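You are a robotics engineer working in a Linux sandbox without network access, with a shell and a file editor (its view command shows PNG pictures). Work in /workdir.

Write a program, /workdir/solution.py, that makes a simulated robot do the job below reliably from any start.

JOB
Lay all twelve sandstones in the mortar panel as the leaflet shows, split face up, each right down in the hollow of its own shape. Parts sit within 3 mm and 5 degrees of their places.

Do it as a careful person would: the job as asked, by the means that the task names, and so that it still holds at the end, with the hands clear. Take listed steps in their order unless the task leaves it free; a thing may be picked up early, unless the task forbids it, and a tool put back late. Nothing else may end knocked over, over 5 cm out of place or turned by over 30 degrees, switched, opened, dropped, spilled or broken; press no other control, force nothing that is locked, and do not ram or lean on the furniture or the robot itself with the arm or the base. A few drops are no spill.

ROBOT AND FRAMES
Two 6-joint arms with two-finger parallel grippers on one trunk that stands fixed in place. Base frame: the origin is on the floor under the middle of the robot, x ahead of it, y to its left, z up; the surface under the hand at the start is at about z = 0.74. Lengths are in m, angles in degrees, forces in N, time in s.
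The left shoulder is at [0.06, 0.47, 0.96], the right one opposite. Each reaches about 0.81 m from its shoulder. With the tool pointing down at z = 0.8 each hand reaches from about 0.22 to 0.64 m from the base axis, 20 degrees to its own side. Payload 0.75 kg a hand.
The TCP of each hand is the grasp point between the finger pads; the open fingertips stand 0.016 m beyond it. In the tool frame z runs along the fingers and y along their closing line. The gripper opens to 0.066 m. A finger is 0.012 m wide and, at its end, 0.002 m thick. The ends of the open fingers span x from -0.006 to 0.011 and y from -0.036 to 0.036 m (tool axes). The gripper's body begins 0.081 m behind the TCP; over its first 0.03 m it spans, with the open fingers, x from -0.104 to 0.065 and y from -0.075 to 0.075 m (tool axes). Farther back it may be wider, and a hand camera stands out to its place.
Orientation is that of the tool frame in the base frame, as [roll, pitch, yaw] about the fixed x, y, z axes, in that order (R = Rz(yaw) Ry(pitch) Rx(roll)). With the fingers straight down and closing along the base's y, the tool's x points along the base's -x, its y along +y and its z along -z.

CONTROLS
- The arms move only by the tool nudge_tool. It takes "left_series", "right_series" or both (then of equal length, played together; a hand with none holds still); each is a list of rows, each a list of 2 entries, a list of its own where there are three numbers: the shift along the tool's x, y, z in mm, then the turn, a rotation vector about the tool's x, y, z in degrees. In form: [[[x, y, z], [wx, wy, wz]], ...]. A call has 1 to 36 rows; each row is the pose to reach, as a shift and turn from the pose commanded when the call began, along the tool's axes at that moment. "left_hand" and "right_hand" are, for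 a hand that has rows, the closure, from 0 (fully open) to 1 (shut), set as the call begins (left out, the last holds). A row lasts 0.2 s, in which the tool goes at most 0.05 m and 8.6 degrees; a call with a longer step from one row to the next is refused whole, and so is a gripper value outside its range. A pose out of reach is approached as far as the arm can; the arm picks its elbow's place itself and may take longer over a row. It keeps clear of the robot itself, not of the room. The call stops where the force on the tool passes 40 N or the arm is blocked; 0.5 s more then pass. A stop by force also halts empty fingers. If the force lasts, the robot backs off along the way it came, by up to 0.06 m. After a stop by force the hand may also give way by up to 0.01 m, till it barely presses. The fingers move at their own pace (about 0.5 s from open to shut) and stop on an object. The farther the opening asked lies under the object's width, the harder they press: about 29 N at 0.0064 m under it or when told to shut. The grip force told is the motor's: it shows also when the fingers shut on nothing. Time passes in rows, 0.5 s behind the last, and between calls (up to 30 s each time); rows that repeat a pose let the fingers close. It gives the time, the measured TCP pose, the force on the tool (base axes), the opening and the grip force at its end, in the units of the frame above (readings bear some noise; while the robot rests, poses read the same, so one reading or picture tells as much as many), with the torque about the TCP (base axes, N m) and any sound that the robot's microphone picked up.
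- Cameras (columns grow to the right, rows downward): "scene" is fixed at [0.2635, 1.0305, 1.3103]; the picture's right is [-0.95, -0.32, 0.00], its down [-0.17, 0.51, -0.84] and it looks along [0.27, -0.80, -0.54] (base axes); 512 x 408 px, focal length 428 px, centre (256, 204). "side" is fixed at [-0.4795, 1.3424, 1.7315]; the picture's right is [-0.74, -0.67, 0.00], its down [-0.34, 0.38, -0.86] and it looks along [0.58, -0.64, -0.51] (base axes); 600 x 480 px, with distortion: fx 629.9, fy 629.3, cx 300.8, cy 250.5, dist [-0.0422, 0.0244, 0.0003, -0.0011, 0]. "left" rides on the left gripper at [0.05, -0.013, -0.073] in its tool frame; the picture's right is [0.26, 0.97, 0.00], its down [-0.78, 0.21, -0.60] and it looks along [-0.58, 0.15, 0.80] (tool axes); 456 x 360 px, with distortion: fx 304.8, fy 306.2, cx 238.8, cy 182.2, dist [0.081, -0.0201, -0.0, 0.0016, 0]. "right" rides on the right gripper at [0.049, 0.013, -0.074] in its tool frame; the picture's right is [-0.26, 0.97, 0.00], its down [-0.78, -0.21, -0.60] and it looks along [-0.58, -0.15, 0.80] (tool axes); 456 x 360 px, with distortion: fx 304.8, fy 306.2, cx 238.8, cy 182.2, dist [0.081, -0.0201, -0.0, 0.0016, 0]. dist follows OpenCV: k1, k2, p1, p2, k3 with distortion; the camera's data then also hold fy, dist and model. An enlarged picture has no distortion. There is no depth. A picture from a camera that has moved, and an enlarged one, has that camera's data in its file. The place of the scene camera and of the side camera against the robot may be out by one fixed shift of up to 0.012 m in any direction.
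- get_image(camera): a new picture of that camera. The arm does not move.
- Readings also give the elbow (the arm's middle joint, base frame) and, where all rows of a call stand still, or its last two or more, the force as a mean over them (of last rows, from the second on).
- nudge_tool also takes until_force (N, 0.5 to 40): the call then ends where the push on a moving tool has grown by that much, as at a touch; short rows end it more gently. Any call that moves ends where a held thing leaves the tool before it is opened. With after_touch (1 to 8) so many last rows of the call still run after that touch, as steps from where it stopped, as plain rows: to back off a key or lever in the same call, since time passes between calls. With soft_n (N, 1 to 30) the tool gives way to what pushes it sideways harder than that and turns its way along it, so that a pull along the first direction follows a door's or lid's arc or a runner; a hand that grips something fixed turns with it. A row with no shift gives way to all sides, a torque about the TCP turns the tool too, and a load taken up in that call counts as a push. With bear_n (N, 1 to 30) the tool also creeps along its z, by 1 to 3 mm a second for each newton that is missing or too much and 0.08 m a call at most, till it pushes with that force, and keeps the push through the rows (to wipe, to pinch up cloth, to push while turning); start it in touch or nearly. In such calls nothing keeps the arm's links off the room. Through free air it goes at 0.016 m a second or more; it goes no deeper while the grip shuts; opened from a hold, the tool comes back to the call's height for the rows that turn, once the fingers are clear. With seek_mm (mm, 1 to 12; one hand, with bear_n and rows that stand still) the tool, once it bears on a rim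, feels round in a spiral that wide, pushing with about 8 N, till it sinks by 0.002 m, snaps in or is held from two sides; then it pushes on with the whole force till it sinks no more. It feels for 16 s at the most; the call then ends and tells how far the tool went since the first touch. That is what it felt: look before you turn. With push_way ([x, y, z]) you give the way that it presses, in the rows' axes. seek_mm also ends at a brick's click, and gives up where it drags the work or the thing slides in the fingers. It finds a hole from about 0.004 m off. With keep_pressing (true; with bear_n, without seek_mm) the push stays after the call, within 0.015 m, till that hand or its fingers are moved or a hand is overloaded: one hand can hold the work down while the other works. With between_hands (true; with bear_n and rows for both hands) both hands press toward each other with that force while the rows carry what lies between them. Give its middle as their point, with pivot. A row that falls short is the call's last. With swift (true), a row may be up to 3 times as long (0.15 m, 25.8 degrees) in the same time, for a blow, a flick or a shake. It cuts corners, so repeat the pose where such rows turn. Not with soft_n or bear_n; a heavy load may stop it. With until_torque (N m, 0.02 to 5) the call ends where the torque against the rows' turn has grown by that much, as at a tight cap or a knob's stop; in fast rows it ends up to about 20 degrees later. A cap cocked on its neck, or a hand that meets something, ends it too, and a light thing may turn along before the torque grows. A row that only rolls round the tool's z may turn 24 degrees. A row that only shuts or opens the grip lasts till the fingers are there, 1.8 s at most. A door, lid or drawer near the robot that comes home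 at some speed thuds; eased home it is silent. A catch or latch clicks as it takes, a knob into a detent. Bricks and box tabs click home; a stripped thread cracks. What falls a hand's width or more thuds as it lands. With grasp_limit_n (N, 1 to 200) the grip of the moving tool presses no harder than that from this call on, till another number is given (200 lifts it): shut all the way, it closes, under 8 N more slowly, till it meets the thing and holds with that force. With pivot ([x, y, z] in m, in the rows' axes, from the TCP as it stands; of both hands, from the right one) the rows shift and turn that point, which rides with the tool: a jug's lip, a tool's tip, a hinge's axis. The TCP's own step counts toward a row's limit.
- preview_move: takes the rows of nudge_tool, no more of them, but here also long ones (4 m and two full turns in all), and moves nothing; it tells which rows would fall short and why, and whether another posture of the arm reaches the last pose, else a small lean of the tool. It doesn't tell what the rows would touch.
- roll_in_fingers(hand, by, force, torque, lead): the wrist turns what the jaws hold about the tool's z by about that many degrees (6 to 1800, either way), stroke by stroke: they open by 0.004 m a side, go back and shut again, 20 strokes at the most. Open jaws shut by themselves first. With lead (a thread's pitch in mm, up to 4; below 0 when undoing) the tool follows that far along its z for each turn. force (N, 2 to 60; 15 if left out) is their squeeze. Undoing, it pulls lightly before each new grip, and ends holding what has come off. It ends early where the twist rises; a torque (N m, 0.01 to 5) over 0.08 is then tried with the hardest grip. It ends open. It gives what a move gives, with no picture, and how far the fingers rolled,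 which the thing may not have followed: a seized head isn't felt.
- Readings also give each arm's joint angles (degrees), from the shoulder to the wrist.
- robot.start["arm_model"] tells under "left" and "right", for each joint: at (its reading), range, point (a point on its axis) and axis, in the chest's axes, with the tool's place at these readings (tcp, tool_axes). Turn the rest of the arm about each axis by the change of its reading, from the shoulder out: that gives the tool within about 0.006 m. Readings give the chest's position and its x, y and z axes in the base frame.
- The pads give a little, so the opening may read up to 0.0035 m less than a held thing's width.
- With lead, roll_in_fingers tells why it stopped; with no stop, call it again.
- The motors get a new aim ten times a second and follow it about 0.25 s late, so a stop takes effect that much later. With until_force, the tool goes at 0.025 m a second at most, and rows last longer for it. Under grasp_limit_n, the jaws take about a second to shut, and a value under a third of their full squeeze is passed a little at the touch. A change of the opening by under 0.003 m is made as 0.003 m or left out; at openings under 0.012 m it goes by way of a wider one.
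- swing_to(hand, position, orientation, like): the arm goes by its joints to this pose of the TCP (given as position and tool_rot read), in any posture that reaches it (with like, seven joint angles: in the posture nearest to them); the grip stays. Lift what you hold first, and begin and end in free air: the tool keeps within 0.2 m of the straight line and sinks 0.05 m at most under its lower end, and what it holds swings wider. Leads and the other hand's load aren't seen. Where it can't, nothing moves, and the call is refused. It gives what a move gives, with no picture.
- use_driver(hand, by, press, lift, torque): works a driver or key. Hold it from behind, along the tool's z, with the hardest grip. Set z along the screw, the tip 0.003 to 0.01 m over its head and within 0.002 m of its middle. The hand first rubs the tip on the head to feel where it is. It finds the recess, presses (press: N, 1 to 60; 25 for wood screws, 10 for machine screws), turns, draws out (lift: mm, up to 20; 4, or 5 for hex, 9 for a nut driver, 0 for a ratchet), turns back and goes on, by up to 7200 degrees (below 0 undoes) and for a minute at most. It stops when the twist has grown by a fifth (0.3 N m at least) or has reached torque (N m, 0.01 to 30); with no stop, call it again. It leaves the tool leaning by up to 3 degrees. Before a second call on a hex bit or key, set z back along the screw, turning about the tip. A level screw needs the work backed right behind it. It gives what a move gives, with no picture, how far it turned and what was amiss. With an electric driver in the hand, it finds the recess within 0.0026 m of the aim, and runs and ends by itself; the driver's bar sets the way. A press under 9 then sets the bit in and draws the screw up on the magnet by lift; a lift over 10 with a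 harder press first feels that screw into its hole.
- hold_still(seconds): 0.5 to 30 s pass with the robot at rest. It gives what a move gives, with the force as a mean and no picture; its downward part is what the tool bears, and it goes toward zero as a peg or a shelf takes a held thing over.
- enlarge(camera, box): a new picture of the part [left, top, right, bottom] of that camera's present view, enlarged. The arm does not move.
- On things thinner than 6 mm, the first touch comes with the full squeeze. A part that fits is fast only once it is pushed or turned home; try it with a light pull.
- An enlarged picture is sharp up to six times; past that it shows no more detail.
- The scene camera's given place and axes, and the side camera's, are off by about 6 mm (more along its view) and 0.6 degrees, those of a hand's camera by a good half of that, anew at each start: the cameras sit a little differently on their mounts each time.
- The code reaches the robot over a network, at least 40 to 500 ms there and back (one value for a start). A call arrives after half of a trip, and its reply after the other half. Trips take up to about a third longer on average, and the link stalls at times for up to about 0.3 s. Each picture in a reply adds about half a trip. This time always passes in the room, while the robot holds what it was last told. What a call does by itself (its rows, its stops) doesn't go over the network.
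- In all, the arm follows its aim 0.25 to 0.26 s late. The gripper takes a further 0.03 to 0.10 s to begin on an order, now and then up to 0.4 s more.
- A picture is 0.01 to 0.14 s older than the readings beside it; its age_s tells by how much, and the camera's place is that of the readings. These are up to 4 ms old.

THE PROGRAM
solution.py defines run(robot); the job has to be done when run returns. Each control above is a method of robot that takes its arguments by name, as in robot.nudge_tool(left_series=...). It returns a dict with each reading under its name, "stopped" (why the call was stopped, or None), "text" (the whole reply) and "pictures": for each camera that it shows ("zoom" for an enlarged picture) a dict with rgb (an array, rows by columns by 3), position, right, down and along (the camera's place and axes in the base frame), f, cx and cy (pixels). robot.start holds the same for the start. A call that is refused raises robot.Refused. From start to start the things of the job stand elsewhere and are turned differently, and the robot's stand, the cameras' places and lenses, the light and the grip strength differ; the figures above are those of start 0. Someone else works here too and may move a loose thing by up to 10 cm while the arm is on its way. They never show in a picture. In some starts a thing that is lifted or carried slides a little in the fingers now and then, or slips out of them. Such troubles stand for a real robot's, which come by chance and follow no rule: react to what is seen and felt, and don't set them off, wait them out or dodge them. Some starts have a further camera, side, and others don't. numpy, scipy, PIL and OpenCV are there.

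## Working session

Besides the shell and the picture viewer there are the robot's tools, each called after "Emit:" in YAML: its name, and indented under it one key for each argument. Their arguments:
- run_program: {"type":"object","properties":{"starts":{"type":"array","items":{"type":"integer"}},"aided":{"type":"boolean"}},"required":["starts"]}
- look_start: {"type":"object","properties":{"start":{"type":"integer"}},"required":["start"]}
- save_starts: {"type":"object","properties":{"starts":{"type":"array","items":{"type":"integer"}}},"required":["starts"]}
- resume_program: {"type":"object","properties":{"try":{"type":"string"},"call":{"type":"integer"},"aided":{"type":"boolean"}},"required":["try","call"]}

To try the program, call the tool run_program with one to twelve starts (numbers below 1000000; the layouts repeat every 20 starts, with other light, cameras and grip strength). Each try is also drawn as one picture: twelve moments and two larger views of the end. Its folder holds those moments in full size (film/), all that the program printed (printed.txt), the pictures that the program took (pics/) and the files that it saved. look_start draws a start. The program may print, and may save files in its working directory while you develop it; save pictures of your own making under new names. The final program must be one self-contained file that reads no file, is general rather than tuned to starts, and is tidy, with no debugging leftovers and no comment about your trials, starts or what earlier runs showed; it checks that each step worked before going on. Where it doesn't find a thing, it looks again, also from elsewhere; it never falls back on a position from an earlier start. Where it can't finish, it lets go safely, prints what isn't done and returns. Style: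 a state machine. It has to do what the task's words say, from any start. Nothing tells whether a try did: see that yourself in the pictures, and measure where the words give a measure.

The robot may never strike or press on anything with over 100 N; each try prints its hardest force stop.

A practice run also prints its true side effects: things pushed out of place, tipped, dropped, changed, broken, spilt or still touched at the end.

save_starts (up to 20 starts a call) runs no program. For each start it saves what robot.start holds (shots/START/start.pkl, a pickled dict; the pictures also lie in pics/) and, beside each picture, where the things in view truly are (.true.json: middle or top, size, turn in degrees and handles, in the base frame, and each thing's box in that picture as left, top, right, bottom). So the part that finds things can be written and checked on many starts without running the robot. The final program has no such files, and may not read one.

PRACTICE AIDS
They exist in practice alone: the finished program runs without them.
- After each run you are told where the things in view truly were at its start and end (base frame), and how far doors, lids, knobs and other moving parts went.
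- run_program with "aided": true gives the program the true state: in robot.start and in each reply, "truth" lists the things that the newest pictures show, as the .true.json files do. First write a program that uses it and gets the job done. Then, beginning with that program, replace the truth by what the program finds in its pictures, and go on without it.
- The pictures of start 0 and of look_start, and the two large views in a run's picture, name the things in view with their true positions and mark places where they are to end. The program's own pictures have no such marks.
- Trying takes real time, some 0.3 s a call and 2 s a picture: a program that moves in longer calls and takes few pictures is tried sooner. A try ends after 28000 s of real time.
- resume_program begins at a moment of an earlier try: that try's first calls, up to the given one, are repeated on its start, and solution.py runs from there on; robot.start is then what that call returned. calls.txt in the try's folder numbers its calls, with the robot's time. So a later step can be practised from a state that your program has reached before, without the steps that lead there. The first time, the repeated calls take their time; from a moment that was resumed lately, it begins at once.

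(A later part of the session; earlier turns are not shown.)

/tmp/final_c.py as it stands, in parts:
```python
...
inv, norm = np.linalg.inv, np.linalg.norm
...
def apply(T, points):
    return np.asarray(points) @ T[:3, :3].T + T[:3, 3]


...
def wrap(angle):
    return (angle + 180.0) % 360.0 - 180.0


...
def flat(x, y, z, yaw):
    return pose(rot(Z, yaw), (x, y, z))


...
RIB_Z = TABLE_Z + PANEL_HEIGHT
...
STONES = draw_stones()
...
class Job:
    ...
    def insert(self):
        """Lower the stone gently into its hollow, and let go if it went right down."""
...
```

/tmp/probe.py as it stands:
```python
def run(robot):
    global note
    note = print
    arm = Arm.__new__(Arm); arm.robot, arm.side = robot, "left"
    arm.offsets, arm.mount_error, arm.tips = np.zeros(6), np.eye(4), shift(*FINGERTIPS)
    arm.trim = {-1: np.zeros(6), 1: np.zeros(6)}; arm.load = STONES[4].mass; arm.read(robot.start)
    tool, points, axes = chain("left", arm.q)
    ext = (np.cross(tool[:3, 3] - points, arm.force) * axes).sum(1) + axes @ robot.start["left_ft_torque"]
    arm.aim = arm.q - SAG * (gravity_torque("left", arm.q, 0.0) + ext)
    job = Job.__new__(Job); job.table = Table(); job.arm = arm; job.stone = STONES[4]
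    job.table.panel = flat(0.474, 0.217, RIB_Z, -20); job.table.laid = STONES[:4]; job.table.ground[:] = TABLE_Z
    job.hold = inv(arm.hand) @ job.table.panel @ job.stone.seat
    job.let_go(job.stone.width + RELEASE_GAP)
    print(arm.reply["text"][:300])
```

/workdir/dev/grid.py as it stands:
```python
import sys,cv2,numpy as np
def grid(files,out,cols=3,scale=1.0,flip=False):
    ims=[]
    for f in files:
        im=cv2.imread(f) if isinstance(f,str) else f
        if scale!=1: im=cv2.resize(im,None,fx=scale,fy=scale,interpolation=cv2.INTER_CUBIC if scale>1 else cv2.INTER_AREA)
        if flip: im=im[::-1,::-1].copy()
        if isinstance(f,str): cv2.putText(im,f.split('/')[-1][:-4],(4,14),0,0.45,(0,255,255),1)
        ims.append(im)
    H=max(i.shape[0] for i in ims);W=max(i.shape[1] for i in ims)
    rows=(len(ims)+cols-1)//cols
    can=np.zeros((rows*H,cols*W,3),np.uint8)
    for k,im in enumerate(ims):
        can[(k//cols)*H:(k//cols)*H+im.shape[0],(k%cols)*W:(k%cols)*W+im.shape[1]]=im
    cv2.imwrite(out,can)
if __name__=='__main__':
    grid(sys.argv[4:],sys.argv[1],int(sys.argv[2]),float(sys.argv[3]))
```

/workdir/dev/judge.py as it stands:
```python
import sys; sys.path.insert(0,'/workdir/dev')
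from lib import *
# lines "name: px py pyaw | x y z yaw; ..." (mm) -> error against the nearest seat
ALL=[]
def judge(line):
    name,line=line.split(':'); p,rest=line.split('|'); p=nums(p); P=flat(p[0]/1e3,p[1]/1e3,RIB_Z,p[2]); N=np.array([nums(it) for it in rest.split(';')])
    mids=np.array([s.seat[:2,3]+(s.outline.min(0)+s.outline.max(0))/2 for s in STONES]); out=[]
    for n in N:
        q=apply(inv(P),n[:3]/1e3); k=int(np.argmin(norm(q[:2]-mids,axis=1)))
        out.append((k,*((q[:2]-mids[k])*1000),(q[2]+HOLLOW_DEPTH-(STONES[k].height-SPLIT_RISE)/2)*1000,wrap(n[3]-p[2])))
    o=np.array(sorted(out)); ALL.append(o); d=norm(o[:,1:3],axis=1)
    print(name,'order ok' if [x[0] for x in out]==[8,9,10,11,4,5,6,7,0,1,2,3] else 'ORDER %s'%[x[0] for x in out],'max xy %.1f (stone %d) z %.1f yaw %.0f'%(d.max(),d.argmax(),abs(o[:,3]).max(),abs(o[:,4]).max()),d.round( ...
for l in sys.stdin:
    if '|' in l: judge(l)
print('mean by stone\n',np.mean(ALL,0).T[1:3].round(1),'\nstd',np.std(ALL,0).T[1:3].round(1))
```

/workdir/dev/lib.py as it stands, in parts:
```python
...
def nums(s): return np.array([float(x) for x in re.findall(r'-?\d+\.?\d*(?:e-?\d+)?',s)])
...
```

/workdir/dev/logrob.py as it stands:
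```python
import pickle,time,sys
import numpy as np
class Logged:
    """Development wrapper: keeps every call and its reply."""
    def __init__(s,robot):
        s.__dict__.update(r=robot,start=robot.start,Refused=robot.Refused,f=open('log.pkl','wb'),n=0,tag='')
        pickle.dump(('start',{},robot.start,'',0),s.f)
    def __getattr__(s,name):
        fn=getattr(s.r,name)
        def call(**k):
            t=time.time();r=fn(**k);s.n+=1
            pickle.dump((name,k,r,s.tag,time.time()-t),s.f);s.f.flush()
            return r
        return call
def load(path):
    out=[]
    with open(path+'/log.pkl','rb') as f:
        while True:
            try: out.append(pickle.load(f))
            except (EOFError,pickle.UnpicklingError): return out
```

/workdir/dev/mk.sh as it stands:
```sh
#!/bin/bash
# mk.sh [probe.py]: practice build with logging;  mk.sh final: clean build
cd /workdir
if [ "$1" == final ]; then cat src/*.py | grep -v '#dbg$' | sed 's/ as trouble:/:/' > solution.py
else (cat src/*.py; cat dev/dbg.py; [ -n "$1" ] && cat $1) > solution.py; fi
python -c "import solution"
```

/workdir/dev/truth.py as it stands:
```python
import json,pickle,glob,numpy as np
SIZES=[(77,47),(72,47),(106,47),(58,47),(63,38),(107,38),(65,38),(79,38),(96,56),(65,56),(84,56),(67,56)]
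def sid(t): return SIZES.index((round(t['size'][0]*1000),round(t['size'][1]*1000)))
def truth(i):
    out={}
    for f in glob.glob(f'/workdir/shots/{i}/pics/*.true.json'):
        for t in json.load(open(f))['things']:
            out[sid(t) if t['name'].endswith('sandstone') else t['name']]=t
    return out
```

```bash
cd /workdir; ls runs | tail -30; grep -n "seat" runs/040_start76/notes.txt | tail -30; echo; grep -n "seat" runs/040_start78/notes.txt | tail -30
```

```text
030_start64
030_start65
030_start66
030_start69
030_start70
030_start71
030_start72
030_start73
030_start75
031_start73
032_start73
033_start73
034_start73
035_start73
036_start73
037_start73
038_start73
039_start73
040_start107
040_start128
040_start76
040_start77
040_start78
040_start79
040_start80
040_start81
040_start86
040_start93
040_start94
040_start95
117:   seat 0 0.91 0.88 102 col 0.6 [ 1.1  0.4  0.1 -1.2 -0.6 -0.8] top -0.1
170:   seat 1 0.90 0.87 93 col 1.2 [ 0.1 -0.2 -0.1  0.3  0.5 -1.9] top -1.8
202:   seat 2 0.89 0.84 118 col 1.4 [-0.1  1.2  0.2 -1.  -0.5 -1. ] top 0.1
265:   seat 3 0.92 0.90 84 col 1.6 [-0.4 -2.  -0.2 -0.3  0.4 -1.3] top -0.3
324:   seat 4 0.88 0.83 86 col 1.3 [-0.   0.5 -0.  -1.6 -1.6 -1. ] top -0.7
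380:   seat 5 0.94 0.93 114 col 0.8 [ 0.7 -0.2  0.2 -1.   0.5 -1.5] top -1.1
412:   seat 6 0.88 0.79 81 col 1.2 [-0.2 -0.8  0.3 -0.6  0.3 -1.5] top -1.0
444:   seat 7 0.90 0.88 96 col 1.3 [ 0.3 -1.4 -0.1 -0.7 -0.8 -1.3] top -0.4
532:   seat 8 0.91 0.89 119 col 1.4 [ 0.  -0.7 -0.1 -1.1 -0.2 -1.7] top -1.1
564:   seat 9 0.91 0.87 96 col 1.3 [ 1.4 -1.5 -0.3  0.2 -0.6 -0.6] top 0.7
627:   seat 10 0.94 0.92 110 col 0.3 [ 0.5 -0.1  0.1 -1.2  0.8 -1.8] top -1.6
683:   seat 11 0.93 0.90 97 col 1.0 [ 1.1 -0.9 -0.1  1.7 -1.  -1.2] top -0.2
694:   seat 0 0.88 0.88 92 col 0.6 [-0.6  1.9  0.4 -1.6 -1.  -2.3] top -0.9
695:   seat 1 0.86 0.77 88 col 0.5 [ 1.9 -1.6 -0.2  0.3  1.4 -2.3] top -0.9
696:   seat 2 0.88 0.88 102 col 0.4 [ 2.1 -1.2 -0.1  0.2  0.3 -1.4] top 0.5
697:   seat 3 0.92 0.92 77 col 0.5 [-0.  -2.  -0.1 -0.3  0.2 -1.4] top -0.5
698:   seat 4 0.84 0.80 84 col 0.6 [-1.4  4.5  0.  -3.4  0.6 -2.4] top 0.1
699:   seat 5 0.91 0.85 152 col 1.5 [-0.1  0.7  0.3 -1.2  0.4 -2.5] top -1.9
700:   seat 6 0.87 0.83 116 col 0.6 [-0.4 -1.4 -0.  -0.2  0.6 -1.8] top -0.9
701:   seat 7 0.91 0.91 95 col 1.5 [ 1.4 -2.8 -0.2  0.4  0.1 -1.5] top 0.6
702:   seat 8 0.94 0.93 110 col 0.9 [-1.9  0.8 -0.3 -1.2 -0.5 -1.9] top -0.4
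703:   seat 9 0.90 0.87 84 col 1.1 [-2.4  2.1  0.2 -1.  -1.3 -0.1] top 2.1
704:   seat 10 0.92 0.87 105 col 0.8 [-2.1  0.1  0.  -1.   0.3 -2.6] top -1.6
705:   seat 11 0.85 0.81 89 col 1.2 [ 0.1 -2.6  0.2  2.  -1.1 -1.1] top 0.3

188:   seat 0 0.96 0.94 98 col 1.3 [ 1.  -0.1 -0.3  0.6 -0.4 -0.8] top -0.3
220:   seat 1 0.87 0.80 93 col 0.7 [ 0.6 -0.1  0.2 -0.8 -1.  -1.5] top -1.2
252:   seat 2 0.93 0.92 114 col 0.5 [ 2.  -1.  -0.3  0.2 -0.5  0.8] top 2.4
284:   seat 3 0.88 0.83 88 col 1.1 [-1.8 -1.3  0.2  1.5 -1.  -1.6] top -0.4
340:   seat 4 0.89 0.84 82 col 1.1 [ 0.1  0.4 -0.1 -1.3 -0.4 -1. ] top -0.8
396:   seat 5 0.93 0.89 105 col 0.9 [ 1.3 -0.6 -0.1 -0.8 -0.5 -0.3] top 0.6
428:   seat 6 0.88 0.77 74 col 0.7 [ 0.3 -0.9 -0.1 -0.8 -1.1 -1. ] top -0.5
460:   seat 7 0.93 0.90 98 col 0.4 [ 1.7 -0.3  0.1  0.   0.  -0.8] top -0.1
516:   seat 8 0.91 0.91 117 col 0.9 [ 0.  -1.   0.1 -0.8 -0.  -1.6] top -0.7
548:   seat 9 0.90 0.87 92 col 0.9 [ 0.8 -2.2 -0.1  0.5 -0.8  0.1] top 1.3
613:   seat 10 0.95 0.94 106 col 1.0 [ 0.7 -0.3 -0.2  0.9 -1.  -1.1] top -0.5
669:   seat 11 0.86 0.79 98 col 0.4 [ 1.3 -0.9  0.2  1.5 -0.3 -1. ] top 0.1
680:   seat 0 0.87 0.83 138 col 0.7 [ 1.4  2.   0.2 -0.1 -0.5 -1.9] top -0.1
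681:   seat 1 0.81 0.71 118 col 1.0 [ 1.6 -1.1  0.2 -0.9 -0.3 -2.8] top -1.7
682:   seat 2 0.90 0.84 121 col 1.0 [ 2.4  1.   0.2 -0.5 -0.2 -1.2] top 0.7
683:   seat 3 0.81 0.72 95 col 1.4 [ 0.7 -1.7  0.1  1.7 -0.3 -2.4] top -1.4
684:   seat 4 0.89 0.84 124 col 0.6 [ 1.   3.  -0.2 -2.4 -0.1 -2.1] top -0.3
685:   seat 5 0.90 0.81 162 col 0.7 [ 2.2  0.4  0.  -1.  -0.2 -2.2] top -1.1
686:   seat 6 0.87 0.77 100 col 0.9 [ 1.6  0.   0.4 -1.5 -0.5 -1.9] top -1.3
687:   seat 7 0.86 0.74 96 col 0.9 [ 2.9 -0.4  0.4  0.5  0.5 -0.9] top 0.2
688:   seat 8 0.88 0.87 140 col 1.2 [-0.8  0.7 -0.  -1.3 -0.1 -2. ] top -1.1
689:   seat 9 0.90 0.87 88 col 0.6 [-1.7  2.   0.1 -0.8 -1.1  0.1] top 2.0
690:   seat 10 0.90 0.86 88 col 1.0 [ 0.4  1.6 -0.2  0.3 -0.9 -1.8] top -0.4
691:   seat 11 0.86 0.85 85 col 1.2 [-0.7 -0.2  0.4  1.4 -0.9 -1. ] top -0.5
```

```bash
cd /workdir; python dev/judge.py < /tmp/j040.txt; cat > /tmp/refit.py <<'E'
import sys; sys.path.insert(0,'/workdir/dev')
from lib import *
mids=np.array([s.seat[:2,3]+(s.outline.min(0)+s.outline.max(0))/2 for s in STONES])
order=[8,9,10,11,4,5,6,7,0,1,2,3]
for l in sys.stdin:
    if '|' not in l: continue
    name,line=l.split(':'); p,rest=line.split('|'); p=nums(p); N=np.array([nums(it) for it in rest.split(';')])
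    res=[]
    for dy in np.linspace(-.5,.5,11):
        P=flat(p[0]/1e3,p[1]/1e3,RIB_Z,p[2]+dy); q=apply(inv(P),N[:,:3]/1e3)[:,:2]; e=(q-mids[order])*1000
        res.append((np.sum(e**2),dy,e))
    s,dy,e=min(res,key=lambda r:r[0]); d=np.zeros((12,2)); d[order]=e
    print(name,'dyaw %.1f max %.1f stone %d'%(dy,norm(d,axis=1).max(),norm(d,axis=1).argmax()), d[norm(d,axis=1).argmax()].round(1), 'mean stone yaw-panel %.2f'%np.mean(wrap(N[:,3]-p[2])))
E
python /tmp/refit.py < /tmp/j040.txt
```

```text
76 order ok max xy 3.2 (stone 3) z 0.5 yaw 1 [1.9 1.3 2.  3.2 1.6 2.1 2.  1.1 1.2 0.9 2.4 1.6]
77 order ok max xy 2.2 (stone 5) z 0.5 yaw 2 [0.5 1.4 1.  1.  0.8 2.2 0.7 1.9 1.5 0.6 1.2 1.5]
78 order ok max xy 3.1 (stone 1) z 0.5 yaw 1 [1.1 3.1 1.3 0.6 1.3 2.2 1.6 0.7 1.2 1.4 0.3 1.2]
79 order ok max xy 1.6 (stone 8) z 0.5 yaw 0 [1.  0.4 0.9 0.8 1.  1.5 1.  1.3 1.6 1.5 0.8 0.4]
80 order ok max xy 2.9 (stone 0) z 0.5 yaw 1 [2.9 0.7 1.7 2.  1.1 0.5 0.8 0.6 0.3 0.6 0.4 1.5]
81 order ok max xy 2.0 (stone 11) z 0.5 yaw 1 [0.9 0.8 1.  1.8 1.2 0.8 1.1 1.9 0.6 1.1 0.5 2. ]
86 order ok max xy 2.2 (stone 10) z 0.5 yaw 1 [1.5 1.  1.1 1.  1.7 0.7 0.7 0.5 1.2 1.6 2.2 0.8]
93 order ok max xy 2.3 (stone 5) z 0.5 yaw 1 [0.8 1.5 1.3 0.6 1.6 2.3 0.8 1.5 1.5 0.3 0.7 1.9]
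94 order ok max xy 2.9 (stone 3) z 0.5 yaw 1 [1.1 1.4 1.  2.9 0.8 1.6 1.6 1.7 0.5 0.8 1.2 0.8]
95 order ok max xy 2.3 (stone 5) z 0.5 yaw 0 [2.  1.2 0.5 1.3 1.2 2.3 0.7 0.6 1.5 1.2 1.4 1. ]
107 order ok max xy 1.9 (stone 3) z 0.5 yaw 2 [1.2 1.1 1.3 1.9 0.9 1.  0.4 1.5 1.  0.7 0.1 1.3]
128 order ok max xy 2.2 (stone 8) z 0.5 yaw 1 [1.  0.8 0.4 0.9 1.2 1.5 1.  1.5 2.2 1.5 0.1 1.2]
mean by stone
 [[-0.5 -0.4 -0.3 -0.6  0.1 -1.1 -0.3 -0.3 -0.3 -0.1 -0.5  0.5]
 [-0.3 -0.4 -0.1  0.3 -0.   0.3  0.   0.4 -0.1  0.1  0.4  0.4]] 
std [[1.  1.  0.9 1.  1.  0.6 0.8 0.7 0.8 0.8 0.8 0.8]
 [0.9 0.8 0.7 1.3 0.8 1.1 0.7 1.  0.9 0.7 0.7 0.9]]
76 dyaw 0.5 max 2.4 stone 10 [-1.7  1.6] mean stone yaw-panel 0.42
77 dyaw -0.2 max 2.1 stone 5 [-1.6  1.4] mean stone yaw-panel 0.17
78 dyaw 0.4 max 2.6 stone 1 [-1.9 -1.7] mean stone yaw-panel 0.08
79 dyaw 0.3 max 1.5 stone 0 [1.3 0.7] mean stone yaw-panel 0.00
80 dyaw 0.4 max 2.0 stone 0 [-1.3 -1.5] mean stone yaw-panel 0.42
81 dyaw 0.4 max 1.7 stone 3 [-1.4 -1. ] mean stone yaw-panel 0.25
86 dyaw -0.2 max 2.0 stone 10 [-1.9  0.7] mean stone yaw-panel -0.33
93 dyaw -0.1 max 2.3 stone 5 [-1.2  1.9] mean stone yaw-panel -0.25
94 dyaw -0.3 max 2.7 stone 3 [-2.3 -1.3] mean stone yaw-panel -0.42
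95 dyaw -0.1 max 2.3 stone 5 [-1.9  1.3] mean stone yaw-panel 0.00
107 dyaw 0.0 max 1.9 stone 3 [1.2 1.6] mean stone yaw-panel 0.08
128 dyaw 0.5 max 1.3 stone 6 [-0.3 -1.3] mean stone yaw-panel 0.25
```

```bash
cd /workdir; dev/mk.sh final; cmp solution.py /tmp/final_c.py && echo same; grep -nE "note\(|#dbg|shot|snapshot|start_logging|open\(|trouble" solution.py; awk 'length>120' solution.py | wc -l; wc -l solution.py; python -m pyflakes solution.py 2>&1 | head; grep -nE "print\(" solution.py; grep -niE "start [0-9]|trial|run [0-9]|earlier" solution.py
```

```text
same
1157:    def note(self, stone, T):
1554:                state = self.recover if self.tally("troubles") < 12 else None
1655:            table.note(stone, fit.pose)
1682:        self.table.note(self.stone, arm.hand @ self.hold)
1906:        table.note(stone, fit.pose)
1948:            table.note(stone, end)
2030:        table.note(stone, table.lying(table.loose[stone]))
2058:    # -- states: ending, and troubles ---------------------------------------------------------------
2071:                table.note(stone, table.panel @ stone.seat)
0
2116 solution.py
python3.13: No module named pyflakes
1556:                print("A finger has caught in the panel and does not come free.")
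1567:        print("Not laid: " + ", ".join(missing) if missing else "All twelve stones are laid.")
2082:                print(f"The {self.stone.name} has slipped out of the fingers; looking for it.")
1437:def plan_push(arm, table, stone, earlier):
1455:            cost += count / 10 + sum(4.0 for T in earlier if norm(T[:2, 3] - course[0][:2, 3]) < 0.012)
```

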